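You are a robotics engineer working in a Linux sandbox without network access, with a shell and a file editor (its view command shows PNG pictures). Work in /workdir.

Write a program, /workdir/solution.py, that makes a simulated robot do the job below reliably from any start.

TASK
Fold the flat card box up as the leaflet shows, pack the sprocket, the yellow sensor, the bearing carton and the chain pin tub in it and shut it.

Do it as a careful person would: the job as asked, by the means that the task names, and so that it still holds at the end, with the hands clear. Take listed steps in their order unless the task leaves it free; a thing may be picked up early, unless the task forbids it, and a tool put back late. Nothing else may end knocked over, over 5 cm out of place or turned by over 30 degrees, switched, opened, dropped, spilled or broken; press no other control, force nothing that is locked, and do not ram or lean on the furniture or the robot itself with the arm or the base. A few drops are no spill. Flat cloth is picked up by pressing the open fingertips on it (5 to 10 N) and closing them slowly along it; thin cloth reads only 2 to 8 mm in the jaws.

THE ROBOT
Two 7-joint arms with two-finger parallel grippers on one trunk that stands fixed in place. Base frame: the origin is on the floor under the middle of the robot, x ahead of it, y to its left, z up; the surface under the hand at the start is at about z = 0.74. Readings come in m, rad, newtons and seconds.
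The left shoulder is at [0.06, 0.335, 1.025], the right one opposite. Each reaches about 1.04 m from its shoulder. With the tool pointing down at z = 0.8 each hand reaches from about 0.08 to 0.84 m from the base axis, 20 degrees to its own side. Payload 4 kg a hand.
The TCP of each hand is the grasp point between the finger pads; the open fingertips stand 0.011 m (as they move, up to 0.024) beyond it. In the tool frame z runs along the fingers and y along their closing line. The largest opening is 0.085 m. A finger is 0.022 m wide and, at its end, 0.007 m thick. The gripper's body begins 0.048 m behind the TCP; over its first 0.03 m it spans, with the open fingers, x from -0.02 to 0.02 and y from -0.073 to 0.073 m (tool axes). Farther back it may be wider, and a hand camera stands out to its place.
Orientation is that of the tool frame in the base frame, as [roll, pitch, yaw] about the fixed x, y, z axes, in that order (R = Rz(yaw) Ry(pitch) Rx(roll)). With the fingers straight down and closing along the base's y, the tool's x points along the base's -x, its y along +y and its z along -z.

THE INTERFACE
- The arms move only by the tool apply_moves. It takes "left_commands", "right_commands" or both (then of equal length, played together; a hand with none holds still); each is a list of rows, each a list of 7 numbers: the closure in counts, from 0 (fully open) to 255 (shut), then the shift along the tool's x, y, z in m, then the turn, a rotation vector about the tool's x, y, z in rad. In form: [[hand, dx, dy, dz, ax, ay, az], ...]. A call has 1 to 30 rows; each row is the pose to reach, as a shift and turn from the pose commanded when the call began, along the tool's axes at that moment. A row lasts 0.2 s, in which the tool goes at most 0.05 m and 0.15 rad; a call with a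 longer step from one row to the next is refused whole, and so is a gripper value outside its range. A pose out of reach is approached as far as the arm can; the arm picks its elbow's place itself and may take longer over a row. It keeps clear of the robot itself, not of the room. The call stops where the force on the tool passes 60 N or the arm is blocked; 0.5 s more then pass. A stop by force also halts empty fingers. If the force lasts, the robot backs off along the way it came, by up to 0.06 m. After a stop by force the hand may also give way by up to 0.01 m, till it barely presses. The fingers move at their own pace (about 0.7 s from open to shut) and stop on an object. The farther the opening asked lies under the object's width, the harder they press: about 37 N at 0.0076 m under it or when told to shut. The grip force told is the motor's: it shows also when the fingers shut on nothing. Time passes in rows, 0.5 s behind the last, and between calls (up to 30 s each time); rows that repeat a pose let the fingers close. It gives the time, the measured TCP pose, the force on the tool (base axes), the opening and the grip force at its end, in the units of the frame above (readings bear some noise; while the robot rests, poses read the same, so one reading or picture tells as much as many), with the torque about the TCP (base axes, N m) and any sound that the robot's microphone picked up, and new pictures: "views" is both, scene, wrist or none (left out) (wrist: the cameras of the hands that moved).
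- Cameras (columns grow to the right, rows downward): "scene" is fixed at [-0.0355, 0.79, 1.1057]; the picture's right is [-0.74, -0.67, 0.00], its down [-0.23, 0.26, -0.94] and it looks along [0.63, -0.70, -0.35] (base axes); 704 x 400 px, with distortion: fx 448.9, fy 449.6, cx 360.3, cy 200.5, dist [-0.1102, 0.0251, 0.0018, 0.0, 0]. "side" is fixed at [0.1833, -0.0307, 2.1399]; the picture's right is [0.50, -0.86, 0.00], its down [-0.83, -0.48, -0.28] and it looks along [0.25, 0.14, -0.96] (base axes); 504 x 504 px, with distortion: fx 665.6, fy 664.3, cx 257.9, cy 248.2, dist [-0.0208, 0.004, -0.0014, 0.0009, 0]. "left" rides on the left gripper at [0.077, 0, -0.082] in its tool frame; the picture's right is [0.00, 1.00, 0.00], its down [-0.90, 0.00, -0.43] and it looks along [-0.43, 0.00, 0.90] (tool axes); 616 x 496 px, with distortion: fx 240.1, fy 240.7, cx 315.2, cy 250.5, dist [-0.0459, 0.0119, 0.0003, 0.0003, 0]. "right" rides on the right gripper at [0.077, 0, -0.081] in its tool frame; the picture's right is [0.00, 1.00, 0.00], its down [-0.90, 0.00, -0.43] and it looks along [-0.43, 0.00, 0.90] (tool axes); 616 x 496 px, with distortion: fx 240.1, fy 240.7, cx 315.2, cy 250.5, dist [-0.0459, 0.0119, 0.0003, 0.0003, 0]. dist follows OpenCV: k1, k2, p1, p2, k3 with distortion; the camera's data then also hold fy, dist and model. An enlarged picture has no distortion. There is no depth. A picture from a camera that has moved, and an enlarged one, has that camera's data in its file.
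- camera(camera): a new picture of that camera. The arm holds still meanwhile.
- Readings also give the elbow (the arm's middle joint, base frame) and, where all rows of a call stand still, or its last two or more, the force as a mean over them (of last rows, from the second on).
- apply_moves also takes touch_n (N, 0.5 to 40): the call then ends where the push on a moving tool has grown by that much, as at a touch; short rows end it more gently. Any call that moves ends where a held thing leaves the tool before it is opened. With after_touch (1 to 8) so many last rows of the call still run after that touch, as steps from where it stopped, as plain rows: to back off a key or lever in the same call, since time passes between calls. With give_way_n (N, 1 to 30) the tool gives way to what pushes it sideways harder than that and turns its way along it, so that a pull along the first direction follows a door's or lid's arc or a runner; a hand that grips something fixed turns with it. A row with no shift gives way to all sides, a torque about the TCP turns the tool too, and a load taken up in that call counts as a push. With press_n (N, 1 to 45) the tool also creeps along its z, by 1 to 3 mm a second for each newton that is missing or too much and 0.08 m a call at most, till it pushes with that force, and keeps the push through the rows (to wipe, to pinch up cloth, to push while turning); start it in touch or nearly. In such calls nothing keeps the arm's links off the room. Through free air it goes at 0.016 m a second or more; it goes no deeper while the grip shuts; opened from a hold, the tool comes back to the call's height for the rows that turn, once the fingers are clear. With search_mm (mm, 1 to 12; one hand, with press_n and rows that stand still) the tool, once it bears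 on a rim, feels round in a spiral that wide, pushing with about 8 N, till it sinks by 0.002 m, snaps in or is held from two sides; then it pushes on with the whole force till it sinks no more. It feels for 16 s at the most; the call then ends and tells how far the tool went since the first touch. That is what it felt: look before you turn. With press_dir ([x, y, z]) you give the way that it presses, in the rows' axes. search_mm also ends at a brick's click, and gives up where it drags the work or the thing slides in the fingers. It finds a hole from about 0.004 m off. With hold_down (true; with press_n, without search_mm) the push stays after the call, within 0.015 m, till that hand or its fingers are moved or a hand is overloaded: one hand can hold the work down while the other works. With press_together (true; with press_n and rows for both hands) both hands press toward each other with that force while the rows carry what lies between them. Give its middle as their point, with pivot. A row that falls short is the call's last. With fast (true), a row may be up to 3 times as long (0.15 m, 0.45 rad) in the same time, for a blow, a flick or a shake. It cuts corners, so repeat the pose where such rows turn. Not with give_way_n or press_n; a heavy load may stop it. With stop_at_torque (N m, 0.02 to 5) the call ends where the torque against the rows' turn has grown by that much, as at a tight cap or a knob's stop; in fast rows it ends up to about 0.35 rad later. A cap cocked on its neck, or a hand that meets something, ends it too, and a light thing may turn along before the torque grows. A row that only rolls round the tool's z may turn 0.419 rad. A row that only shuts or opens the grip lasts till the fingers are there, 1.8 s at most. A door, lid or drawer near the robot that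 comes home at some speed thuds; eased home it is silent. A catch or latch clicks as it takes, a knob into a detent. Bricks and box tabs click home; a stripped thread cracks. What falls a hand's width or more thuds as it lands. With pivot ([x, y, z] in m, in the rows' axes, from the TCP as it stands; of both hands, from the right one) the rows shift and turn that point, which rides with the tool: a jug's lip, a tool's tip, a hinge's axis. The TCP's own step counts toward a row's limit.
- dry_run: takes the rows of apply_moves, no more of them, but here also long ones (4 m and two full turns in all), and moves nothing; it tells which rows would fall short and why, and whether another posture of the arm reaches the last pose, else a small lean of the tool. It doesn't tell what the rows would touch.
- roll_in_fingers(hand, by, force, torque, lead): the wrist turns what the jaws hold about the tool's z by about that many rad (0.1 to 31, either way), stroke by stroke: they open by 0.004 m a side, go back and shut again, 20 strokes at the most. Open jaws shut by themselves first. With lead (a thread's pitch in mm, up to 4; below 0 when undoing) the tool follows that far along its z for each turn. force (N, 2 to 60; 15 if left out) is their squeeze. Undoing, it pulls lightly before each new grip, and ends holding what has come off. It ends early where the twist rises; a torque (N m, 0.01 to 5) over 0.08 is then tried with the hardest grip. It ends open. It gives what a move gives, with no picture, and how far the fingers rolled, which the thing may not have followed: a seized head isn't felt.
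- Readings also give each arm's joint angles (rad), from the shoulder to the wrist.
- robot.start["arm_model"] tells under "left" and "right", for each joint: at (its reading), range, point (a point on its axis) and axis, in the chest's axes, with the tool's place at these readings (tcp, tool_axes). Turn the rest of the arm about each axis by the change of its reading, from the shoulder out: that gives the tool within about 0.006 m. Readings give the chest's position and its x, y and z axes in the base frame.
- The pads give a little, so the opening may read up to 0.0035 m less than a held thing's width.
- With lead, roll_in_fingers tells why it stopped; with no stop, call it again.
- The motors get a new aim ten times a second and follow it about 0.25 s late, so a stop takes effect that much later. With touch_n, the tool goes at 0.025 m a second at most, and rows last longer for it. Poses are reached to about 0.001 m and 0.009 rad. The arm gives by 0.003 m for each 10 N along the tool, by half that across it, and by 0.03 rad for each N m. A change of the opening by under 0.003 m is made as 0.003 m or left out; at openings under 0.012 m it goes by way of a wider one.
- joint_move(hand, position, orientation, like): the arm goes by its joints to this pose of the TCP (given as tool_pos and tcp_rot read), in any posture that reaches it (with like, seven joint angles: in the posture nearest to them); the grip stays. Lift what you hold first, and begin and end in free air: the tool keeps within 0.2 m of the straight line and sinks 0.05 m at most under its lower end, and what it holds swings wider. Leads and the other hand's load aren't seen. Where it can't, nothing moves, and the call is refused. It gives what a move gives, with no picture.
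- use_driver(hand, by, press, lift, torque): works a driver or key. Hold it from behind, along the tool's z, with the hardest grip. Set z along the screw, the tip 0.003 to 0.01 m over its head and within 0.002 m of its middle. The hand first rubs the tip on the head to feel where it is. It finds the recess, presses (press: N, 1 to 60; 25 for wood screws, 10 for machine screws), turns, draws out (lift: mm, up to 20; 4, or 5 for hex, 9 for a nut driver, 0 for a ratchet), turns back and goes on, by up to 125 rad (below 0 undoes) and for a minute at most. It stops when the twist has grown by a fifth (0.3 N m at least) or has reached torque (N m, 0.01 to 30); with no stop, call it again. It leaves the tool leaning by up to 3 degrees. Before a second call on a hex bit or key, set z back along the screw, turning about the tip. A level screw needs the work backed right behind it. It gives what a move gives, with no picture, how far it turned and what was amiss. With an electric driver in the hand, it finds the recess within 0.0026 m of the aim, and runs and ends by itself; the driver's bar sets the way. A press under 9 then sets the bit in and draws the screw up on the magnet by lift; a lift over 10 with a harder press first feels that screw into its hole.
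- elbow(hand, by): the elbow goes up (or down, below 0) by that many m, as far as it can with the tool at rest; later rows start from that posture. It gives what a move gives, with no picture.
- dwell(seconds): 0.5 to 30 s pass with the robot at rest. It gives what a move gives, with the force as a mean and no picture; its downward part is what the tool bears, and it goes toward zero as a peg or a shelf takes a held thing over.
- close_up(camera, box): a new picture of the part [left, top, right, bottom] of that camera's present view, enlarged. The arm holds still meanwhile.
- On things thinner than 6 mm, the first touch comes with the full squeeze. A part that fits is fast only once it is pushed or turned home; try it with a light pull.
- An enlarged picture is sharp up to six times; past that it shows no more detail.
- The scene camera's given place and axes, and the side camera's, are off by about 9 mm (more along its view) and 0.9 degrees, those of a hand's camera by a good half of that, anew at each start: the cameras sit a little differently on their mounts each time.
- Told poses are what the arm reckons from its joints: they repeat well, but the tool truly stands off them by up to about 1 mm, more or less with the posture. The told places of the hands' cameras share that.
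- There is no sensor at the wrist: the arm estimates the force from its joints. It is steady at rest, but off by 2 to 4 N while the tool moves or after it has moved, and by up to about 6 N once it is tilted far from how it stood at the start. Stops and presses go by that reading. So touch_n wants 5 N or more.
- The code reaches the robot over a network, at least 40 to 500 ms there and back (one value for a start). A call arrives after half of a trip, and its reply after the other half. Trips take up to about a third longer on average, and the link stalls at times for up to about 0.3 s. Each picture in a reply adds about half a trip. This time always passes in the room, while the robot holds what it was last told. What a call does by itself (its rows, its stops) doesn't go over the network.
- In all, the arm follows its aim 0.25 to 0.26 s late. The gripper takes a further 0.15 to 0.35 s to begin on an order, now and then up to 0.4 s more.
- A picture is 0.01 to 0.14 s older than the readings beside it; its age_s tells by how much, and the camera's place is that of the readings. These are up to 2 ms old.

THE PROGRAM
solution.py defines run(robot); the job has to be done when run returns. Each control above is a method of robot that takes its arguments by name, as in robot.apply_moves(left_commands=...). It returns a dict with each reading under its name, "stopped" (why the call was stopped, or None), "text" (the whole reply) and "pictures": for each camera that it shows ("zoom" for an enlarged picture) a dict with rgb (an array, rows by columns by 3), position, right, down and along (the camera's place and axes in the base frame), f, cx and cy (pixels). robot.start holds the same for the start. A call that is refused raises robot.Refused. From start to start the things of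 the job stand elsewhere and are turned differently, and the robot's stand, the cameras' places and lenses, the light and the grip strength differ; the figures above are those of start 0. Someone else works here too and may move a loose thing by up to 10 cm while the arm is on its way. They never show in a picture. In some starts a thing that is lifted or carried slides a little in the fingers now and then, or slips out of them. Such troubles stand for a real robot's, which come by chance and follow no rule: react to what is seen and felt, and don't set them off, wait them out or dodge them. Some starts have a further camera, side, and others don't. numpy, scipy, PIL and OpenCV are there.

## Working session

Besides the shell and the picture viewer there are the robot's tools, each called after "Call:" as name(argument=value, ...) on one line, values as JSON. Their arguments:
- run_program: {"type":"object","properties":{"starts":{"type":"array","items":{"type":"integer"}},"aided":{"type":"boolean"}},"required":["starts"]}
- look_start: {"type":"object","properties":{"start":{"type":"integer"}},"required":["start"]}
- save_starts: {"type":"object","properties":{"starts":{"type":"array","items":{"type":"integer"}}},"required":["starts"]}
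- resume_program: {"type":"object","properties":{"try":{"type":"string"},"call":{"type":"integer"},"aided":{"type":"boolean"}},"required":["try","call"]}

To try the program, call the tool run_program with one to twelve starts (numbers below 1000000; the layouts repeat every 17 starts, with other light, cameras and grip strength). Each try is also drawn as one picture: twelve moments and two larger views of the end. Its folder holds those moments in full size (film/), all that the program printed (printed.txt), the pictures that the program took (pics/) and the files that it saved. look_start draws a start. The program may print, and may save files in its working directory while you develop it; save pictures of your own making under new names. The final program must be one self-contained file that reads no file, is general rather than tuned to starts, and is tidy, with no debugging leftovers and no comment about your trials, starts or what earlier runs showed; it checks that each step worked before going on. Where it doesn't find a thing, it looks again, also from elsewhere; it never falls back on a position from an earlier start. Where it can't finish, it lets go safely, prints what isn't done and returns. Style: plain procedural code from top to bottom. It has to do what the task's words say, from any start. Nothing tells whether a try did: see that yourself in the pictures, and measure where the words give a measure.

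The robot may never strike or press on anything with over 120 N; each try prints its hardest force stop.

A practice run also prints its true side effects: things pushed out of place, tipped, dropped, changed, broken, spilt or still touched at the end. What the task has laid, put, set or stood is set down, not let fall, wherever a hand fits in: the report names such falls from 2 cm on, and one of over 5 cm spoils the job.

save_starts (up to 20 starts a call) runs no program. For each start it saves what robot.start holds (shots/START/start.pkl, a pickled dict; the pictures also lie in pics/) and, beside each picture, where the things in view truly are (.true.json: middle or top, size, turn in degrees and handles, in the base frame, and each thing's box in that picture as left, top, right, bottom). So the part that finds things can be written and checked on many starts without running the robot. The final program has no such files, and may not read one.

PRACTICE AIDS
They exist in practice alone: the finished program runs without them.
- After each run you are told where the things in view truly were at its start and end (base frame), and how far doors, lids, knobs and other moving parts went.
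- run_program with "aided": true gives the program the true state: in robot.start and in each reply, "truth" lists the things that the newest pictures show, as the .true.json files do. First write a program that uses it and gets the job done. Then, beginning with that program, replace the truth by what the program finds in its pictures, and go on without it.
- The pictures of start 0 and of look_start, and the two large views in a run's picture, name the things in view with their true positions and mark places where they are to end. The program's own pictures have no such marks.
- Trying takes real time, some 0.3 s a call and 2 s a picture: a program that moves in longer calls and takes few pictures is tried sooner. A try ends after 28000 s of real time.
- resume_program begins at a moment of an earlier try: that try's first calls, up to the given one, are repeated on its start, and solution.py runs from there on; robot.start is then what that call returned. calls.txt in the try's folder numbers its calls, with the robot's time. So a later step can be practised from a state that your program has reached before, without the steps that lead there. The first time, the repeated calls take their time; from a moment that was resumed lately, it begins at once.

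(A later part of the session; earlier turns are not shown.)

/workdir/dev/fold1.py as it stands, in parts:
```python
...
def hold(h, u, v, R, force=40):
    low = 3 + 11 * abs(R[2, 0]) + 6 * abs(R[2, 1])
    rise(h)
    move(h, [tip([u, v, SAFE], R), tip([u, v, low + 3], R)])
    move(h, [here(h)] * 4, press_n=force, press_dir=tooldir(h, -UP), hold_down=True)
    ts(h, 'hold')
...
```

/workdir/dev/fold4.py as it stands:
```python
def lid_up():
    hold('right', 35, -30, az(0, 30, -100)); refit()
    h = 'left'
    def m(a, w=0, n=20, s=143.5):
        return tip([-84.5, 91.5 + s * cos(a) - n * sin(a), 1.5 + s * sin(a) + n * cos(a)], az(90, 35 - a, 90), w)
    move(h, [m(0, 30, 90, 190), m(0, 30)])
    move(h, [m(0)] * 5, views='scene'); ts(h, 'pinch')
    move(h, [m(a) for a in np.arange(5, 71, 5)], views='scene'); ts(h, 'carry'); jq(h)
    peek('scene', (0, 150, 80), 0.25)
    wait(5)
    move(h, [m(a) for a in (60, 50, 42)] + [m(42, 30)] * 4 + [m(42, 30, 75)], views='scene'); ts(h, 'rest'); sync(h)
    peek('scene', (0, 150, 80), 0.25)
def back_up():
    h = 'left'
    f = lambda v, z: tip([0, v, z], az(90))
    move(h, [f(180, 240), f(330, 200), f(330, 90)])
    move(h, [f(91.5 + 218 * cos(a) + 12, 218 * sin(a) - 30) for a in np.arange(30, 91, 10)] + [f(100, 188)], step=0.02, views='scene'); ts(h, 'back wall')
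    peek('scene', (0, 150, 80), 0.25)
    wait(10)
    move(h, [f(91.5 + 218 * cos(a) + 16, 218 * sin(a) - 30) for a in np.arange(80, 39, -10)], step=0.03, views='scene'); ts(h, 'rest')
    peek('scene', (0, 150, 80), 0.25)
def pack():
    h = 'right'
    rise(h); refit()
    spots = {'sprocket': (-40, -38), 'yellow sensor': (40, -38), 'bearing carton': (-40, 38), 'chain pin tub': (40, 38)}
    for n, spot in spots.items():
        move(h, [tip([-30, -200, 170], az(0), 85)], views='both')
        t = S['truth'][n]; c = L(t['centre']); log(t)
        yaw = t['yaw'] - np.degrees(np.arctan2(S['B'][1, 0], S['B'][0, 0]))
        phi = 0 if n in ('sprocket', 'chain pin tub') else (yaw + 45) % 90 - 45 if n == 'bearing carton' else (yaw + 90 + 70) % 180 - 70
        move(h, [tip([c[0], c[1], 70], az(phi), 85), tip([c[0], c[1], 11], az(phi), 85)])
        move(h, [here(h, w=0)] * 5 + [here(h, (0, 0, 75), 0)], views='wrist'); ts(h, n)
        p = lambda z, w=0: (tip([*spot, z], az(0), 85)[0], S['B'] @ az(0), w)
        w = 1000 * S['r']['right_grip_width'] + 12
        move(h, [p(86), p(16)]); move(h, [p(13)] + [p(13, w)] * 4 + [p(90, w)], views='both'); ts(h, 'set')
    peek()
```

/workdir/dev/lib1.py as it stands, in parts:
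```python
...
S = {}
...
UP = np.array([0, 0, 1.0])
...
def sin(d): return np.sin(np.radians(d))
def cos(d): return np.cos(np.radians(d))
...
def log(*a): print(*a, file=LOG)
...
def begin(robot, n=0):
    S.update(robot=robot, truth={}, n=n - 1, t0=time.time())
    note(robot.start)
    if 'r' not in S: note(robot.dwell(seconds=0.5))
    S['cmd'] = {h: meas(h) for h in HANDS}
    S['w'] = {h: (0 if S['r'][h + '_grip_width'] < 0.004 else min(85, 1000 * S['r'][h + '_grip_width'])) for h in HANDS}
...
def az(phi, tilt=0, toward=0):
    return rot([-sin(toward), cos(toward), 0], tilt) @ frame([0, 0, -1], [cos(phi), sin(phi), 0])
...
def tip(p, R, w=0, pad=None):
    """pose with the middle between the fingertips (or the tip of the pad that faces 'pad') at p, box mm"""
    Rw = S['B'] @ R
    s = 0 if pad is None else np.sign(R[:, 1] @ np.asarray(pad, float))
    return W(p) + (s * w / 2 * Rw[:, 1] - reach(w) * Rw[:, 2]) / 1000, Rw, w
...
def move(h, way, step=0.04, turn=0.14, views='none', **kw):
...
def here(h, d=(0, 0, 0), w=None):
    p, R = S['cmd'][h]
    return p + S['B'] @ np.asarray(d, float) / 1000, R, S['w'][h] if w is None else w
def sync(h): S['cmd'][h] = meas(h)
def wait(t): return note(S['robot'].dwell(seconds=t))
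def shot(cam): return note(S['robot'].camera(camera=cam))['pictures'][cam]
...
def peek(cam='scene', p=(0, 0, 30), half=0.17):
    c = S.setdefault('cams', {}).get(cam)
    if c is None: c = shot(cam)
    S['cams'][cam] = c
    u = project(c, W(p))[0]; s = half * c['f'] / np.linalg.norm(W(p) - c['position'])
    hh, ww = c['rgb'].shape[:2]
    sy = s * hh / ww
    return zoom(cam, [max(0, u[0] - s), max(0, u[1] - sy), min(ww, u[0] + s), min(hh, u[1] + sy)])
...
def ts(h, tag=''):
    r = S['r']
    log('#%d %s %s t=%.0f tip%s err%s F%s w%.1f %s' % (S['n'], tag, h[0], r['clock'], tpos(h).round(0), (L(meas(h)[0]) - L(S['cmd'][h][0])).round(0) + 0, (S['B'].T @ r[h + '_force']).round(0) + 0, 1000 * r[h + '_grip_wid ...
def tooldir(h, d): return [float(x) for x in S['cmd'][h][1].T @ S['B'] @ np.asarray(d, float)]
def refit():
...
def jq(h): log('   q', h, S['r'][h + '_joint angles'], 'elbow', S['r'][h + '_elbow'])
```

```bash
cd /workdir && ./lg; ./mos
```

```text
runs/028_start4 14:14:00
#183 hold r t=385 tip[37 -28 18] err[0 0 0] F[-8 -5 37] w0.0 IW=87.9 LBE=85.8 LLW=90.9 LS=90.0 LF=103.2 RBE=85.8 RLW=90.2 RS=89.3 |[0 0 2] y-3 t0
#186 pinch l t=391 tip[-85 236 21] err[-1 1 0] F[-1 1 3] w2.9 FW=90.5 IW=84.8 LLW=90.2 WT=94.4 |[1 -0 1] y-3 t0
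#187 carry l t=395 tip[-86 123 143] err[-1 1 0] F[0 2 -2] w3.3 LBE=88.0 lid=6.4 RBE=88.0 |[1 -0 2] y-3 t0
 q left [1.271, 0.66, 0.744, 1.806, 0.106, 1.143, -2.149] elbow [0.1438, 0.0821, 1.355]
#191 rest l t=405 tip[-85 149 153] err[0 1 0] F[2 0 0] w29.9 BW=23.5 LBE=86.4 lid=-1.3 RBE=86.4 |[1 -0 1] y-3 t0
#194 back wall l t=412 tip[1 100 188] err[0 0 0] F[0 -1 1] w0.0 lid=42.4 RBE=87.3 RFE=90.1 |[4 -9 1] y-3 t0
#197 rest l t=426 tip[0 274 110] err[0 -1 0] F[1 0 0] w0.0 lid=19.4 RBE=86.4 |[4 -8 1] y-3 t0
{'name': 'sprocket', 'centre': [0.304, -0.171, 0.752], 'size': [0.052, 0.053, 0.024], 'yaw': 46.0, 'tilt': 0, 'foot_top_z': [0.74, 0.764]}
#204 sprocket r t=435 tip[-151 -245 74] err[-1 0 1] F[-1 0 0] w52.4 BW=19.8 FW=89.4 |[-0 0 1] y-3 t0
#206 set r t=440 tip[-40 -38 84] err[0 0 0] F[-1 1 0] w64.5 lid=18.2 |[-1 -7 1] y-3 t0
{'name': 'yellow sensor', 'centre': [0.442, -0.372, 0.75], 'size': [0.032, 0.063, 0.021], 'yaw': -66.0, 'tilt': 0, 'foot_top_z': [0.74, 0.761]}
#209 yellow sensor r t=448 tip[-3 -438 75] err[-1 1 2] F[1 0 1] w31.9 BW=18.7 |[-1 -7 1] y-3 t0
#211 set r t=453 tip[39 -37 80] err[-1 1 1] F[0 -1 1] w44.0 |[-1 -7 1] y-3 t0
{'name': 'bearing carton', 'centre': [0.439, -0.1, 0.75], 'size': [0.052, 0.052, 0.02], 'yaw': -109.0, 'tilt': 0, 'foot_top_z': [0.74, 0.76]}
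#214 bearing carton r t=460 tip[-20 -166 74] err[0 1 1] F[0 0 -1] w51.9 |[-1 -7 1] y-3 t0
#216 set r t=465 tip[-40 39 84] err[0 1 1] F[1 1 -1] w64.5 LBE=84.0 |[-1 -7 1] y-3 t0
{'name': 'chain pin tub', 'centre': [0.403, -0.204, 0.753], 'size': [0.048, 0.048, 0.027], 'yaw': 39.0, 'tilt': 0, 'foot_top_z': [0.74, 0.767]}
#219 chain pin tub r t=472 tip[-50 -272 74] err[0 1 1] F[-1 -1 -1] w47.5 |[-1 -7 1] y-3 t0
#221 set r t=477 tip[39 39 82] err[-1 1 0] F[0 -1 1] w59.2 |[-1 -7 1] y-3 t0
228_scene 229_scene 234_scene 236_scene 237_scene 238_scene 239_zoom 241_scene 242_zoom 244_scene 245_zoom 247_scene 248_zoom 251_scene 252_right 252_scene 254_right 256_right 256_scene 257_right 257_scene 259_right 261_right 261_scene 262_right 262_scene 264_right 266_right 266_scene 267_right 267_scene 269_right 271_right 271_scene 272_zoom 
```

View /workdir/tmp/m.png

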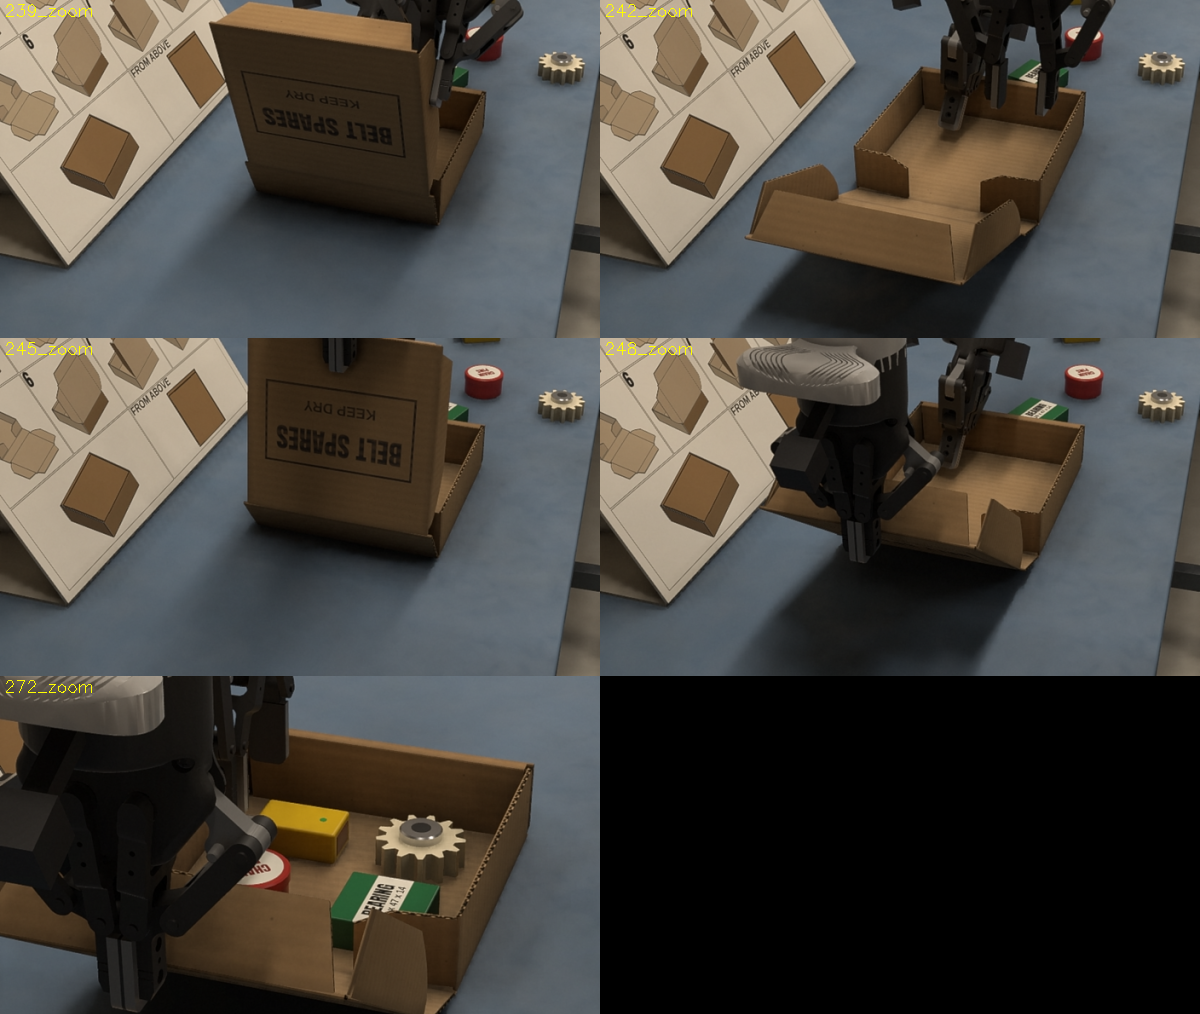

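```bash
cd /workdir && python3 - <<'E'
s=open('dev/fold4.py').read()
a=s.index('def lid_up'); b=s.index('def pack')
s=s[:a]+'''def lid_up():
    hold('right', 55, 5, az(0, 20, -90)); refit()
    h = 'left'
    def m(a, w=0, n=20, s=143.5):
        return tip([-84.5, 91.5 + s * cos(a) - n * sin(a), 1.5 + s * sin(a) + n * cos(a)], az(90, 45 - a, 90), w)
    move(h, [m(0, 30, 90, 200), m(0, 30)])
    move(h, [m(0)] * 5, views='scene'); ts(h, 'pinch')
    move(h, [m(a) for a in np.arange(4, 93, 4)], views='scene'); shot('side'); ts(h, 'carry'); jq(h)
    peek('scene', (0, 150, 80), 0.25)
    wait(12); shot('side'); ts(h, 'held')
    move(h, [m(a) for a in (80, 70, 60)] + [m(60, 30)] * 4 + [m(60, 30, 75)], views='scene'); ts(h, 'rest'); sync(h)
    peek('scene', (0, 150, 80), 0.25)
    move(h, [tip([0, 180, 270], az(90)), tip([0, 330, 240], az(90))])
def block():
    h = 'right'
    R = az(0, 25, -90)
    move(h, [tip([0, -125, 90], R), tip([0, -125, 25], R), tip([0, -98, 25], R)])
def shut(r=140):
    h = 'left'
    f = lambda v, z, t=0: tip([0, v, z], az(90, t, 90))
    g = lambda l, r: f(91.5 - r * sin(l) + 1.5 * cos(l) + 11, 49.5 + r * cos(l) + 1.5 * sin(l))
    def see(tag): shot('side'); ts(h, tag); log(S['r']['text'].count('heard')); peek('scene', (0, 50, 70), 0.22)
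    move(h, [f(290, 200), f(290, 115)])
    move(h, [f(91.5 + 218 * cos(a) + 12, 218 * sin(a) - 30) for a in np.arange(40, 91, 10)], step=0.02); see('up')
    for ls in ((10, 20, 30), (40, 50, 60), (65, 70, 75), (80, 85), (88, 90)):
        move(h, [g(l, r) for l in ls], step=0.012); see('shut %d' % ls[-1])
    wait(10)
    move(h, [here(h, (0, 0, 60))], step=0.01); see('off')
    wait(10); see('later')
'''+s[b:]
open('dev/fold4.py','w').write(s)
E
cat > dev/r1.py <<'E'
def run(robot):
    begin(robot, 178); refit()
    lid_up(); pack(); refit(); block(); shut()
E
./mk lib1 fold1 fold2 fold3 fold4 r1
```

```text
ok
```

Call:
resume_program(try="027_start4", call=178, aided=true)

```text
start 4: the program ran to its end; ended at 515 s after 69 calls; force stops 0; side effects: spares box front is still touched; picture: runs/029_start4/film.png
truly, at the start (base frame, m): flat card box middle [0.468, 0.154, 0.741], turned -9.0 degrees; sprocket middle [0.304, -0.171, 0.752], turned 46.0 degrees; flat card box inside top [0.468, 0.156, 0.743], turned -9.0 degrees; yellow sensor middle [0.442, -0.372, 0.75], turned -66.0 degrees; bearing carton middle [0.439, -0.1, 0.75], turned -109.0 degrees; chain pin tub middle [0.403, -0.204, 0.753], turned 39.0 degrees; flat card box right side middle [0.583, 0.137, 0.741], turned to 0.0 degrees (shut 90.0, open 0.0); flat card box right front ear middle [0.565, 0.021, 0.741], turned to -0.0 degrees (shut 90.0, open 0.0); flat card box front wall middle [0.451, 0.04, 0.741], turned to -0.0 degrees (shut 90.0, open 0.0); leaflet middle [0.767, 0.11, 0.873], turned -92.0 degrees; flat card box wall top middle [0.447, 0.013, 0.741], turned to -0.0 degrees (shut 90.0, open 0.0); flat card box right back ear middle [0.599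, 0.251, 0.741], turned to 0.0 degrees (shut 90.0, open 0.0); flat card box back wall middle [0.485, 0.269, 0.741], turned to -0.0 degrees (shut 90.0, open 0.0); flat card box inner wall middle [0.443, -0.014, 0.741], turned to 0.0 degrees (shut 90.0, open 0.0); flat card box left side middle [0.354, 0.172, 0.741], turned to 0.0 degrees (shut 90.0, open 0.0); flat card box left front ear middle [0.336, 0.055, 0.741], turned to -0.0 degrees (shut 90.0, open 0.0)
truly, at the end (base frame, m): flat card box middle [0.468, 0.075, 0.741], turned -3.0 degrees; sprocket middle [0.428, 0.041, 0.755], turned 46.0 degrees; flat card box inside top [0.469, 0.076, 0.743], turned -3.0 degrees; yellow sensor middle [0.507, 0.042, 0.753], turned -93.0 degrees; bearing carton middle [0.431, 0.123, 0.753], turned -93.0 degrees; chain pin tub middle [0.511, 0.116, 0.756], turned 39.0 degrees; flat card box wall top middle [0.463, -0.014, 0.789], turned to 92.5 degrees (shut 90.0, open 0.0); flat card box front wall middle [0.463, -0.017, 0.766], turned to 89.4 degrees (shut 90.0, open 0.0); flat card box inner wall middle [0.463, -0.01, 0.766], turned to 86.6 degrees (shut 90.0, open 0.0); flat card box right front ear middle [0.525, -0.017, 0.766], turned to 89.6 degrees (shut 90.0, open 0.0); flat card box right side middle [0.56, 0.069, 0.766], turned to 89.6 degrees (shut 90.0, open 0.0); flat card box left side middle [0.377, 0.08, 0.766], turned to 89.8 degrees (shut 90.0, open 0.0); flat card box right back ear middle [0.538, 0.161, 0.766], turned to 86.2 degrees (shut 90.0, open 0.0); flat card box left back ear middle [0.409, 0.169, 0.766], turned to 85.1 degrees (shut 90.0, open 0.0); flat card box back wall middle [0.475, 0.188, 0.752], turned to 26.7 degrees (shut 90.0, open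 0.0); flat card box lid middle [0.481, 0.287, 0.799], turned to -2.0 degrees (shut 90.0, open 0.0)
truly, parts that move: flat card box right side turns from 90 (shut) to 0 (open) degrees: 0 at the start, 0 to 89.6 on the way, 89.6 at the end; flat card box right front ear turns from 90 (shut) to 0 (open) degrees: -0 at the start, -0 to 89.6 on the way, 89.6 at the end; flat card box front wall turns from 90 (shut) to 0 (open) degrees: -0 at the start, -0 to 89.8 on the way, 89.4 at the end; flat card box wall top turns from 90 (shut) to 0 (open) degrees: -0 at the start, -0 to 93.3 on the way, 92.5 at the end; flat card box right back ear turns from 90 (shut) to 0 (open) degrees: 0 at the start, 0 to 89.1 on the way, 86.2 at the end; flat card box back wall turns from 90 (shut) to 0 (open) degrees: -0 at the start, -0.2 to 83 on the way, 26.7 at the end; flat card box inner wall turns from 90 (shut) to 0 (open) degrees: 0 at the start, 0 to 87.9 on the way, 86.6 at the end; flat card box left side turns from 90 (shut) to 0 (open) degrees: 0 at the start, 0 to 90 on the way, 89.8 at the end
```

```bash
cd /workdir && ./lg | grep -v name; ./mos
```

```text
runs/029_start4 14:18:54
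#183 hold r t=385 tip[57 6 2] err[0 0 0] F[-7 -9 30] w0.0 IW=87.9 LBE=85.8 LLW=90.9 LS=90.0 LF=103.2 RBE=85.8 RLW=90.2 RS=89.3 |[0 0 2] y-3 t0
#186 pinch l t=391 tip[-85 236 22] err[-1 1 0] F[1 0 2] w2.9 FW=89.4 LLW=89.9 WT=91.3 |[1 1 1] y-3 t0
 #187 says: left hand out of reach, approached as far as the arm can: row 22 (row 22: the arm would meet the other arm; short by 0.012 m and 0.07 rad)
#188 carry l t=396 tip[-85 88 146] err[0 24 4] F[3 1 -4] w3.3 BW=82.5 LBE=89.1 lid=3.2 RBE=89.0 |[2 3 1] y-3 t0
 q left [1.18, 0.693, 0.504, 1.676, 0.222, 1.285, -2.335] elbow [0.169, 0.0808, 1.3458]
#192 held l t=410 tip[-84 88 146] err[0 24 4] F[3 1 -4] w3.3 |[3 3 1] y-3 t0
#193 rest l t=413 tip[-85 122 161] err[-1 27 -2] F[2 0 0] w29.9 BW=34.1 LBE=86.4 RBE=86.4 |[3 3 1] y-3 t0
#201 sprocket r t=426 tip[-151 -258 73] err[0 0 0] F[-1 0 -2] w52.4 |[-0 0 1] y-3 t0
#203 set r t=431 tip[-40 -38 83] err[0 0 0] F[-1 0 0] w64.5 IW=85.8 WT=93.3 |[0 -7 1] y-3 t0
#206 yellow sensor r t=438 tip[-3 -451 74] err[0 0 1] F[0 -2 -1] w31.9 |[0 -7 1] y-3 t0
#208 set r t=444 tip[40 -38 80] err[0 0 1] F[1 1 -1] w44.0 RFE=89.6 |[0 -7 1] y-3 t0
#211 bearing carton r t=452 tip[-20 -180 73] err[1 0 0] F[-2 1 -1] w51.9 |[0 -7 1] y-3 t0
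#213 set r t=456 tip[-40 38 84] err[0 0 1] F[0 0 0] w64.5 BW=33.5 LBE=85.1 |[-1 -7 1] y-3 t0
#216 chain pin tub r t=464 tip[-51 -286 72] err[0 -1 -1] F[-1 0 0] w47.5 |[-1 -7 1] y-3 t0
#218 set r t=470 tip[41 38 82] err[1 0 0] F[-1 0 0] w59.2 |[-1 -7 1] y-3 t0
#224 up l t=479 tip[0 104 187] err[0 0 -1] F[1 0 0] w0.0 IW=86.6 lid=-2.0 WT=92.6 |[-1 3 1] y-3 t0
0
#227 shut 30 l t=482 tip[0 34 171] err[0 0 -1] F[0 0 0] w0.0 BW=26.7 |[-1 3 1] y-3 t0
0
#230 shut 60 l t=485 tip[-0 -18 120] err[0 0 -1] F[1 0 1] w0.0 |[-1 3 1] y-3 t0
0
#233 shut 75 l t=487 tip[-0 -32 86] err[0 0 -1] F[1 -1 0] w0.0 |[-1 3 1] y-3 t0
0
#236 shut 85 l t=489 tip[-1 -36 63] err[-1 1 0] F[2 0 0] w0.0 |[-1 3 1] y-3 t0
0
#239 shut 90 l t=491 tip[-0 -37 50] err[0 1 -1] F[2 0 2] w0.0 |[-1 3 1] y-3 t0
0
#243 off l t=504 tip[-0 -37 111] err[0 1 0] F[1 0 1] w0.0 |[-1 3 1] y-3 t0
0
#246 later l t=515 tip[-0 -37 111] err[0 1 0] F[1 0 1] w0.0 |[-1 3 1] y-3 t0
0
229_scene 230_scene 235_scene 237_scene 238_scene 239_side 240_scene 241_zoom 243_side 244_scene 245_zoom 249_scene 250_right 250_scene 252_right 254_right 254_scene 255_right 255_scene 257_right 259_right 259_scene 260_right 260_scene 262_right 264_right 264_scene 265_right 265_scene 267_right 269_right 269_scene 270_zoom 271_scene 275_side 276_zoom 278_side 279_zoom 281_side 282_zoom 284_side 285_zoom 287_side 288_zoom 290_side 291_zoom 295_side 296_zoom 298_side 299_zoom 
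```

View /workdir/tmp/m.png

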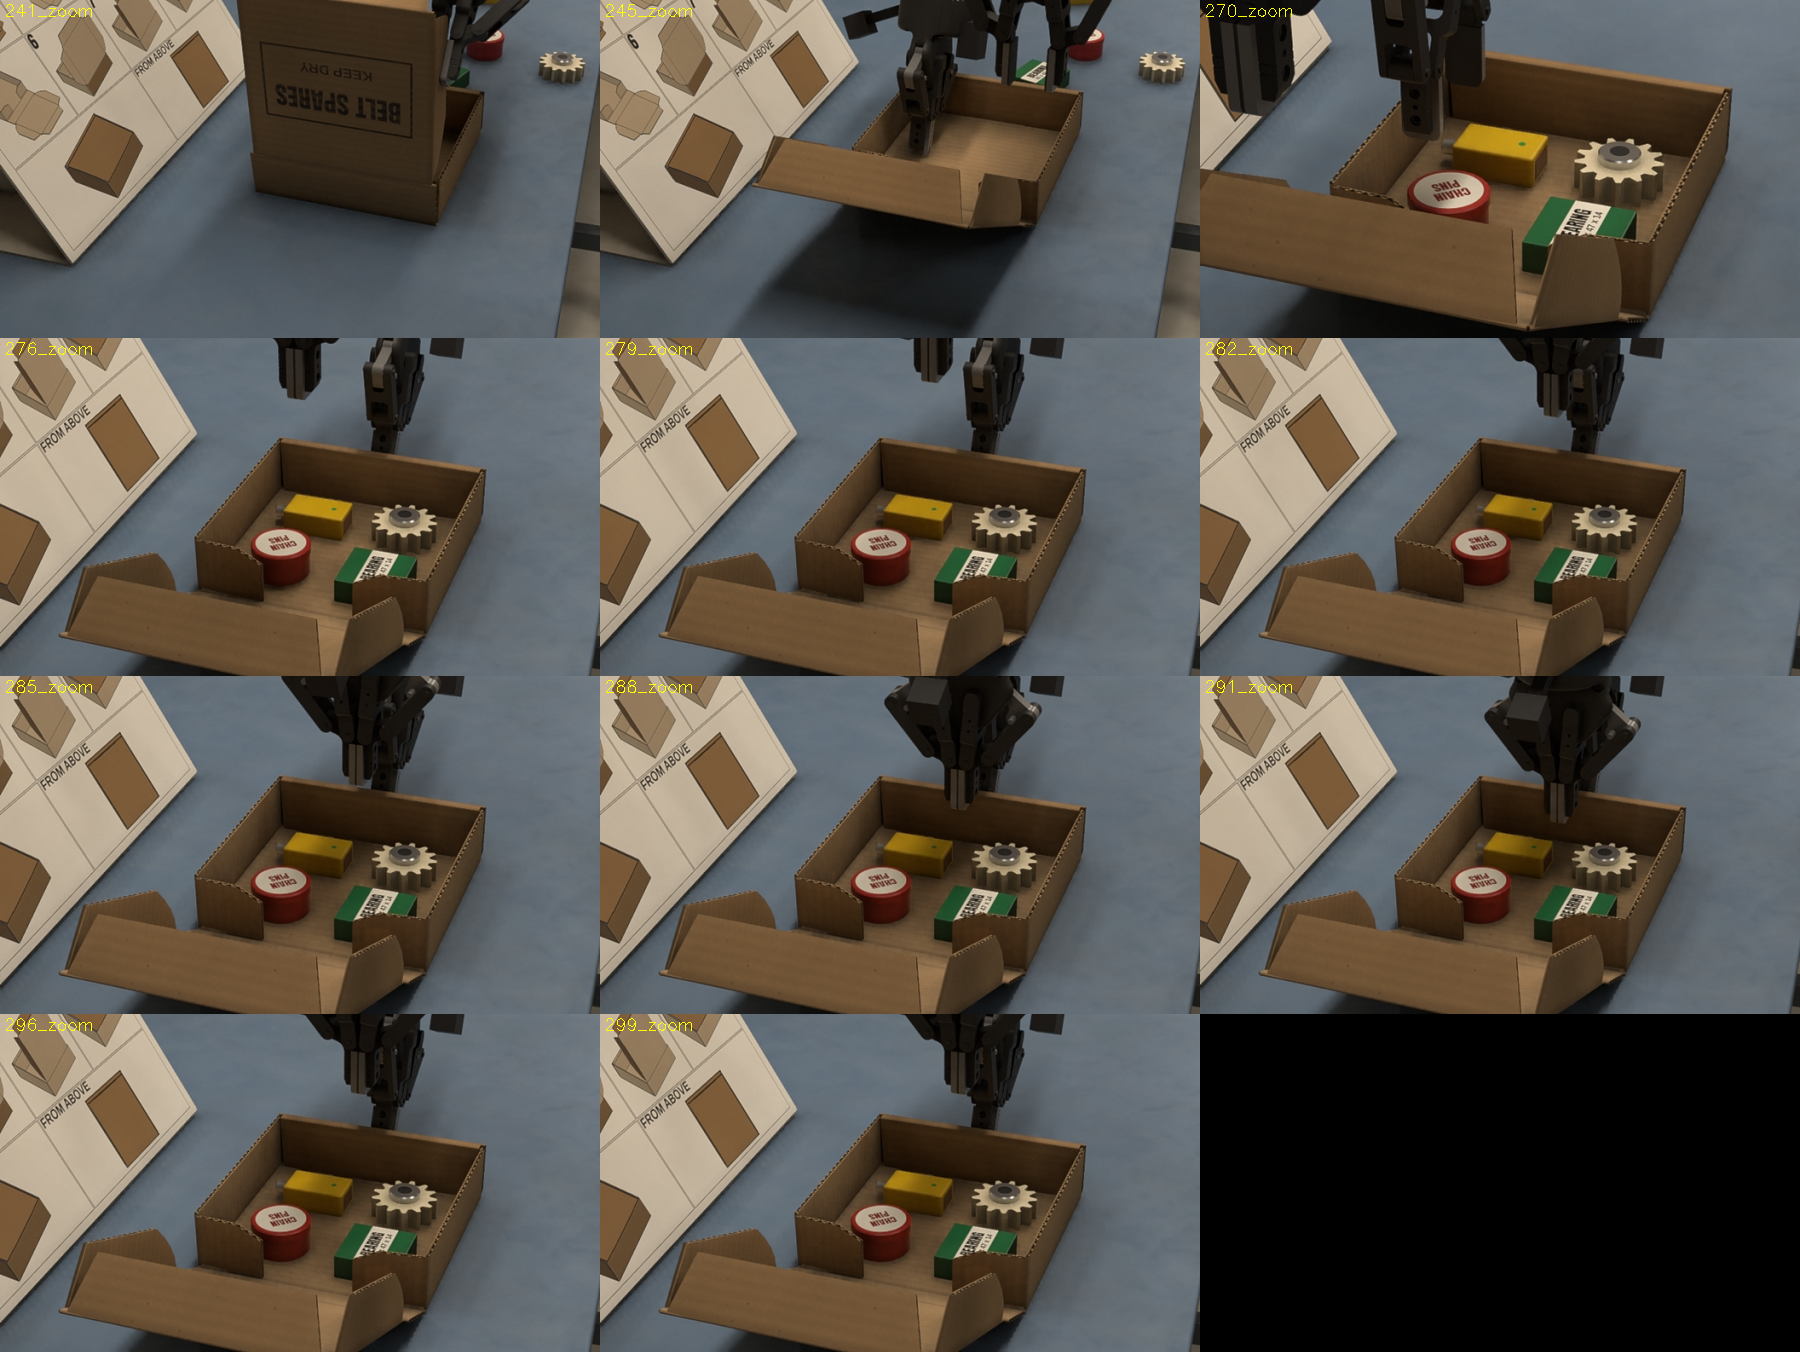

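```bash
cd /workdir && python3 - <<'E'
s=open('dev/fold4.py').read()
s=s.replace("[f(290, 200), f(290, 115)]","[f(335, 200), f(335, 72)]").replace("np.arange(40, 91, 10)], step=0.02); see('up')","np.arange(28, 91, 10)], step=0.02); see('up')").replace("log(S['r']['text'].count('heard')); ","")
open('dev/fold4.py','w').write(s)
E
cat > dev/r1.py <<'E'
def run(robot):
    begin(robot, 222); refit(); shut()
E
./mk lib1 fold1 fold2 fold3 fold4 r1; sed -n '218,226p' runs/029_start4/calls.txt
```

```text
ok
218 470.1 s apply_moves
219 470.3 s close_up
220 470.6 s camera
221 473.7 s apply_moves
222 475.4 s apply_moves
223 479.2 s apply_moves
224 479.4 s camera
225 479.6 s close_up
226 481.9 s apply_moves
```

```bash
cd /workdir && sed -i 's/begin(robot, 222)/begin(robot, 221)/' dev/r1.py && ./mk lib1 fold1 fold2 fold3 fold4 r1
```

```text
ok
```

Call:
resume_program(try="029_start4", call=221, aided=true)

```text
start 4: the program ran to its end; ended at 517 s after 28 calls; force stops 0; side effects: spares box lid is still touched; picture: runs/030_start4/film.png
truly, at the start (base frame, m): flat card box middle [0.468, 0.154, 0.741], turned -9.0 degrees; sprocket middle [0.304, -0.171, 0.752], turned 46.0 degrees; flat card box inside top [0.468, 0.156, 0.743], turned -9.0 degrees; yellow sensor middle [0.442, -0.372, 0.75], turned -66.0 degrees; bearing carton middle [0.439, -0.1, 0.75], turned -109.0 degrees; chain pin tub middle [0.403, -0.204, 0.753], turned 39.0 degrees; flat card box right side middle [0.583, 0.137, 0.741], turned to 0.0 degrees (shut 90.0, open 0.0); flat card box right front ear middle [0.565, 0.021, 0.741], turned to -0.0 degrees (shut 90.0, open 0.0); flat card box front wall middle [0.451, 0.04, 0.741], turned to -0.0 degrees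 (shut 90.0, open 0.0); leaflet middle [0.767, 0.11, 0.873], turned -92.0 degrees; flat card box wall top middle [0.447, 0.013, 0.741], turned to -0.0 degrees (shut 90.0, open 0.0); flat card box right back ear middle [0.599, 0.251, 0.741], turned to 0.0 degrees (shut 90.0, open 0.0); flat card box back wall middle [0.485, 0.269, 0.741], turned to -0.0 degrees (shut 90.0, open 0.0); flat card box inner wall middle [0.443, -0.014, 0.741], turned to 0.0 degrees (shut 90.0, open 0.0); flat card box left side middle [0.354, 0.172, 0.741], turned to 0.0 degrees (shut 90.0, open 0.0); flat card box left front ear middle [0.336, 0.055, 0.741], turned to -0.0 degrees (shut 90.0, open 0.0)
truly, at the end (base frame, m): flat card box middle [0.468, 0.075, 0.741], turned -3.0 degrees; sprocket middle [0.428, 0.041, 0.755], turned 46.0 degrees; flat card box inside top [0.468, 0.076, 0.743], turned -3.0 degrees; yellow sensor middle [0.507, 0.042, 0.753], turned -93.0 degrees; bearing carton middle [0.431, 0.122, 0.753], turned -93.0 degrees; chain pin tub middle [0.51, 0.116, 0.756], turned 39.0 degrees; flat card box wall top middle [0.463, -0.014, 0.789], turned to 93.1 degrees (shut 90.0, open 0.0); flat card box front wall middle [0.463, -0.017, 0.766], turned to 89.4 degrees (shut 90.0, open 0.0); flat card box inner wall middle [0.463, -0.01, 0.766], turned to 86.0 degrees (shut 90.0, open 0.0); flat card box lid flap middle [0.464, 0.008, 0.838], turned to 102.9 degrees (shut 90.0, open 0.0); flat card box right front ear middle [0.526, -0.017, 0.766], turned to 89.6 degrees (shut 90.0, open 0.0); flat card box lid middle [0.469, 0.091, 0.823], turned to 72.3 degrees (shut 90.0, open 0.0); flat card box left lid wing middle [0.382, 0.086, 0.807], turned to 89.4 degrees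 (shut 90.0, open 0.0); flat card box right lid wing middle [0.556, 0.076, 0.807], turned to 90.1 degrees (shut 90.0, open 0.0); flat card box right side middle [0.56, 0.069, 0.766], turned to 89.6 degrees (shut 90.0, open 0.0); flat card box left side middle [0.377, 0.08, 0.766], turned to 89.8 degrees (shut 90.0, open 0.0)
truly, parts that move: flat card box right side turns from 90 (shut) to 0 (open) degrees: 0 at the start, 0 to 89.6 on the way, 89.6 at the end; flat card box right front ear turns from 90 (shut) to 0 (open) degrees: -0 at the start, -0 to 89.6 on the way, 89.6 at the end; flat card box front wall turns from 90 (shut) to 0 (open) degrees: -0 at the start, -0 to 89.4 on the way, 89.4 at the end; flat card box wall top turns from 90 (shut) to 0 (open) degrees: -0 at the start, -0 to 93.3 on the way, 93.1 at the end; flat card box right back ear turns from 90 (shut) to 0 (open) degrees: 0 at the start, 0 to 90 on the way, 89.2 at the end; flat card box back wall turns from 90 (shut) to 0 (open) degrees: -0 at the start, -0.2 to 90.5 on the way, 84.7 at the end; flat card box inner wall turns from 90 (shut) to 0 (open) degrees: 0 at the start, 0 to 87.9 on the way, 86 at the end; flat card box left side turns from 90 (shut) to 0 (open) degrees: 0 at the start, 0 to 90 on the way, 89.8 at the end
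```

```bash
cd /workdir && ./lg | grep -v name; ./mos
```

```text
runs/030_start4 14:22:46
#225 up l t=479 tip[-0 111 188] err[0 0 0] F[1 1 -1] w0.0 BW=82.9 FW=89.4 IW=85.9 LBE=85.1 LLW=89.4 LS=89.9 lid=6.9 LF=103.2 RBE=86.3 RLW=90.2 RS=89.6 WT=93.2 |[-0 0 1] y-3 t0
#229 shut 30 l t=483 tip[-0 34 172] err[0 0 0] F[0 1 1] w0.0 BW=90.5 LBE=90.0 lid=29.1 RBE=90.0 |[-0 0 1] y-3 t0
#232 shut 60 l t=486 tip[-1 -18 122] err[-1 0 1] F[3 1 1] w0.0 lid=59.0 |[-0 0 1] y-3 t0
#235 shut 75 l t=488 tip[-1 -32 88] err[-1 0 0] F[1 -1 2] w0.0 lid=74.2 |[-0 0 1] y-3 t0
#238 shut 85 l t=490 tip[-1 -36 64] err[-1 1 1] F[2 -1 3] w0.0 lid=84.1 |[-0 0 1] y-3 t0
#241 shut 90 l t=492 tip[-1 -37 52] err[-1 1 1] F[0 0 3] w0.0 lid=89.2 |[-0 0 1] y-3 t0
#245 off l t=505 tip[-0 -37 112] err[0 0 1] F[1 -1 1] w0.0 BW=84.7 LBE=89.2 lid=72.2 RBE=89.2 |[-0 0 1] y-3 t0
#248 later l t=516 tip[-1 -37 112] err[0 1 1] F[1 -1 1] w0.0 |[-0 0 1] y-3 t0
278_scene 281_side 282_scene 283_zoom 285_side 286_zoom 288_side 289_zoom 291_side 292_zoom 294_side 295_zoom 297_side 298_zoom 302_side 303_zoom 305_side 306_zoom 
```

View /workdir/tmp/m.png

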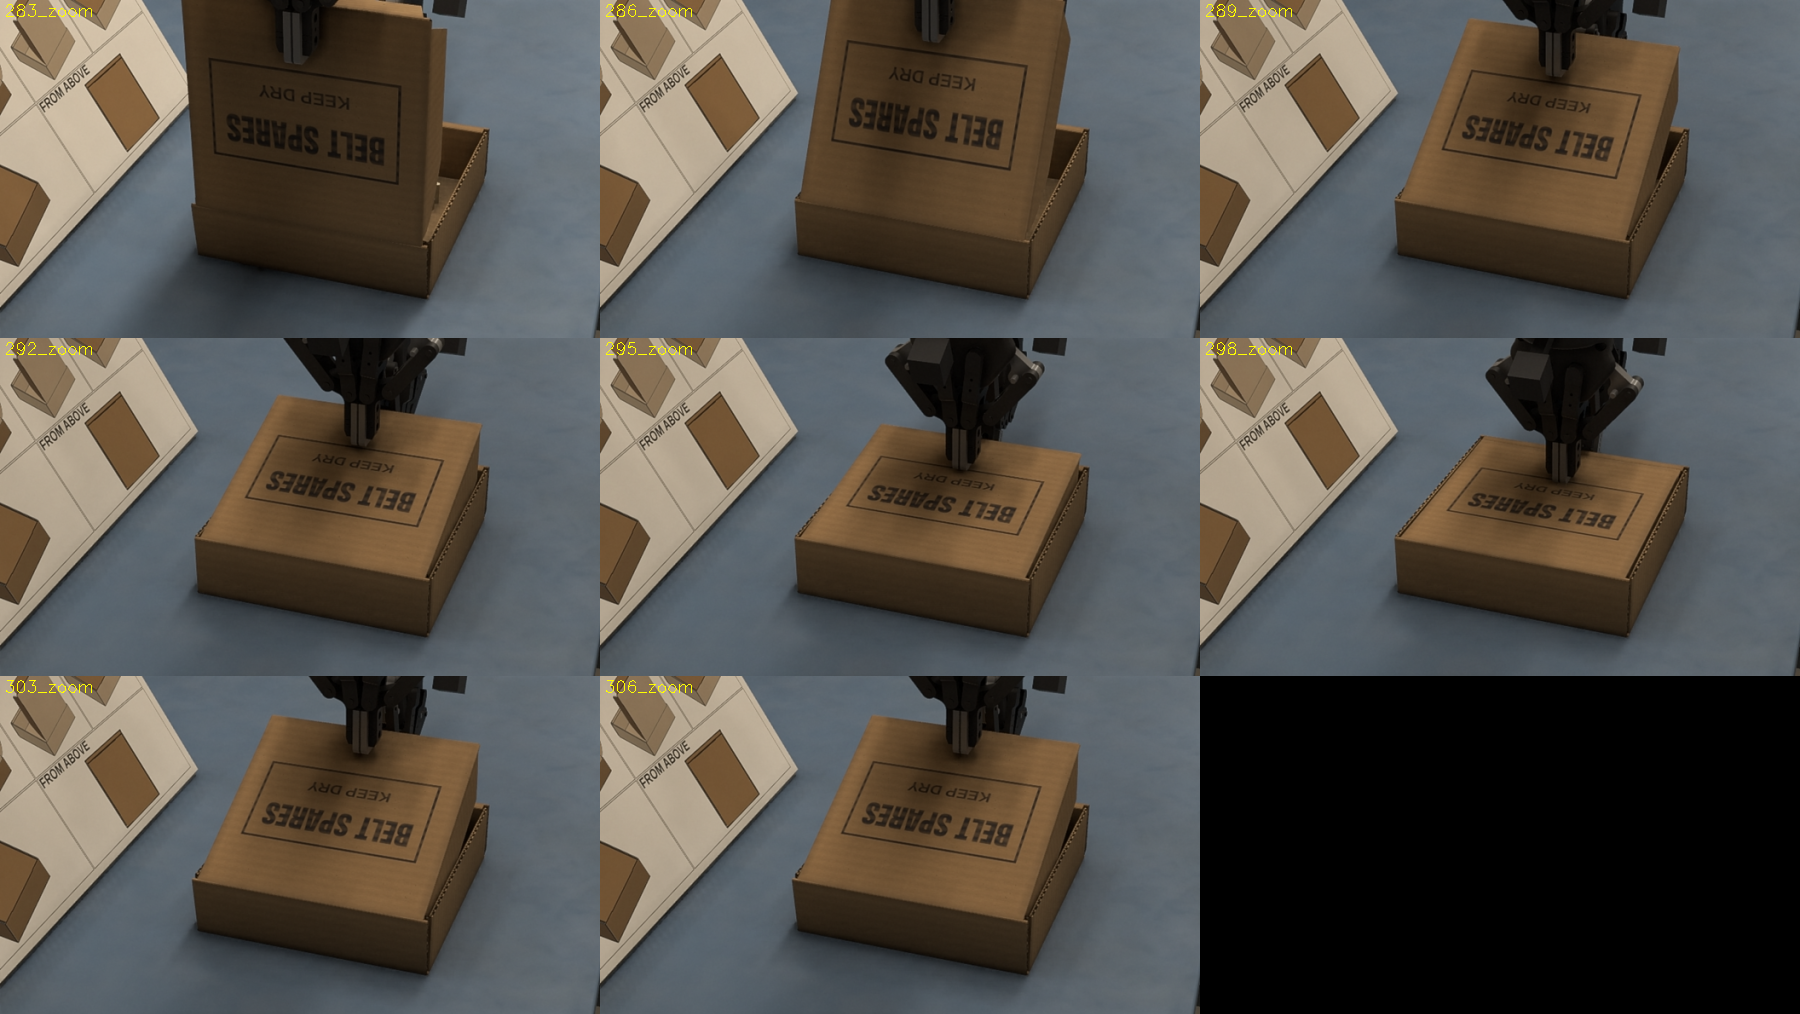

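```bash
cd /workdir && cat > dev/r1.py <<'E'
def run(robot):
    begin(robot, 241); refit(); h = 'left'
    def see(tag): shot('side'); ts(h, tag); peek('scene', (0, -30, 50), 0.15)
    for k in range(4):
        move(h, [here(h, (0, -1, -1.5))]); shot('side'); ts(h, 'down')
    move(h, [here(h)] * 10, press_n=15, press_dir=tooldir(h, -UP)); see('pressed')
    wait(3)
    move(h, [here(h, (0, 0, 25))], step=0.005); see('off')
    wait(10); see('later')
E
./mk lib1 fold1 fold2 fold3 fold4 r1
```

```text
ok
```

Call:
resume_program(try="030_start4", call=241, aided=true)

```text
start 4: the program ran to its end; ended at 518 s after 20 calls; force stops 0; side effects: spares box lid is still touched; spares box front is still touched; picture: runs/031_start4/film.png
truly, at the start (base frame, m): flat card box middle [0.468, 0.154, 0.741], turned -9.0 degrees; sprocket middle [0.304, -0.171, 0.752], turned 46.0 degrees; flat card box inside top [0.468, 0.156, 0.743], turned -9.0 degrees; yellow sensor middle [0.442, -0.372, 0.75], turned -66.0 degrees; bearing carton middle [0.439, -0.1, 0.75], turned -109.0 degrees; chain pin tub middle [0.403, -0.204, 0.753], turned 39.0 degrees; flat card box right side middle [0.583, 0.137, 0.741], turned to 0.0 degrees (shut 90.0, open 0.0); flat card box right front ear middle [0.565, 0.021, 0.741], turned to -0.0 degrees (shut 90.0, open 0.0); flat card box front wall middle [0.451, 0.04, 0.741], turned to -0.0 degrees (shut 90.0, open 0.0); leaflet middle [0.767, 0.11, 0.873], turned -92.0 degrees; flat card box wall top middle [0.447, 0.013, 0.741], turned to -0.0 degrees (shut 90.0, open 0.0); flat card box right back ear middle [0.599, 0.251, 0.741], turned to 0.0 degrees (shut 90.0, open 0.0); flat card box back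 wall middle [0.485, 0.269, 0.741], turned to -0.0 degrees (shut 90.0, open 0.0); flat card box inner wall middle [0.443, -0.014, 0.741], turned to 0.0 degrees (shut 90.0, open 0.0); flat card box left side middle [0.354, 0.172, 0.741], turned to 0.0 degrees (shut 90.0, open 0.0); flat card box left front ear middle [0.336, 0.055, 0.741], turned to -0.0 degrees (shut 90.0, open 0.0)
truly, at the end (base frame, m): flat card box middle [0.469, 0.075, 0.741], turned -3.0 degrees; sprocket middle [0.428, 0.041, 0.755], turned 46.0 degrees; flat card box wall top middle [0.463, -0.014, 0.789], turned to 93.1 degrees (shut 90.0, open 0.0); flat card box front wall middle [0.463, -0.017, 0.766], turned to 89.4 degrees (shut 90.0, open 0.0); flat card box inner wall middle [0.464, -0.01, 0.766], turned to 86.0 degrees (shut 90.0, open 0.0); flat card box lid flap middle [0.464, -0.001, 0.785], turned to 102.9 degrees (shut 90.0, open 0.0); flat card box lid middle [0.469, 0.082, 0.797], turned to 87.2 degrees (shut 90.0, open 0.0); flat card box right front ear middle [0.526, -0.017, 0.766], turned to 89.6 degrees (shut 90.0, open 0.0); flat card box left lid wing middle [0.382, 0.082, 0.778], turned to 89.4 degrees (shut 90.0, open 0.0); flat card box right lid wing middle [0.556, 0.072, 0.778], turned to 90.1 degrees (shut 90.0, open 0.0); flat card box left side middle [0.377, 0.08, 0.766], turned to 89.8 degrees (shut 90.0, open 0.0); flat card box right side middle [0.56, 0.069, 0.766], turned to 89.6 degrees (shut 90.0, open 0.0); flat card box back wall middle [0.474, 0.167, 0.766], turned to 87.9 degrees (shut 90.0, open 0.0); flat card box left back ear middle [0.409, 0.167, 0.766], turned to 89.4 degrees (shut 90.0, open 0.0); flat card box right back ear middle [0.538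, 0.159, 0.766], turned to 89.4 degrees (shut 90.0, open 0.0); leaflet middle [0.767, 0.11, 0.873], turned -92.0 degrees
truly, parts that move: flat card box right side turns from 90 (shut) to 0 (open) degrees: 0 at the start, 0 to 89.6 on the way, 89.6 at the end; flat card box right front ear turns from 90 (shut) to 0 (open) degrees: -0 at the start, -0 to 89.6 on the way, 89.6 at the end; flat card box front wall turns from 90 (shut) to 0 (open) degrees: -0 at the start, -0 to 89.4 on the way, 89.4 at the end; flat card box wall top turns from 90 (shut) to 0 (open) degrees: -0 at the start, -0 to 93.2 on the way, 93.1 at the end; flat card box right back ear turns from 90 (shut) to 0 (open) degrees: 0 at the start, 0 to 89.4 on the way, 89.4 at the end; flat card box back wall turns from 90 (shut) to 0 (open) degrees: -0 at the start, -0 to 87.9 on the way, 87.9 at the end; flat card box inner wall turns from 90 (shut) to 0 (open) degrees: 0 at the start, 0 to 86 on the way, 86 at the end; flat card box left side turns from 90 (shut) to 0 (open) degrees: 0 at the start, 0 to 89.9 on the way, 89.8 at the end
```

```bash
cd /workdir && ./lg | grep -v name; ./mos
```

```text
runs/031_start4 14:24:42
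#244 down l t=493 tip[-0 -38 50] err[0 0 0] F[1 0 3] w0.0 FW=89.4 IW=86.0 LLW=89.4 LS=89.9 lid=89.8 LF=102.9 RFE=89.6 RLW=90.1 RS=89.6 WT=93.2 |[-0 1 1] y-3 t0
#246 down l t=494 tip[-1 -39 49] err[0 0 0] F[1 0 3] w0.0 |[-0 1 1] y-3 t0
#248 down l t=496 tip[-1 -40 47] err[0 0 0] F[0 0 3] w0.0 lid=91.2 |[-0 1 1] y-3 t0
#250 down l t=497 tip[-0 -41 46] err[0 0 0] F[1 0 3] w0.0 lid=92.0 |[-0 1 1] y-3 t0
#252 pressed l t=500 tip[-0 -41 45] err[0 0 0] F[-2 2 16] w0.0 |[-0 1 1] y-3 t0
#257 off l t=506 tip[-0 -41 63] err[0 0 -7] F[2 -1 1] w0.0 lid=87.2 |[1 1 1] y-3 t0
#260 later l t=517 tip[-1 -40 63] err[0 1 -7] F[1 0 1] w0.0 |[1 1 1] y-3 t0
299_side 300_scene 302_side 304_side 306_side 308_side 310_side 311_scene 312_zoom 315_side 316_zoom 318_side 319_zoom 
```

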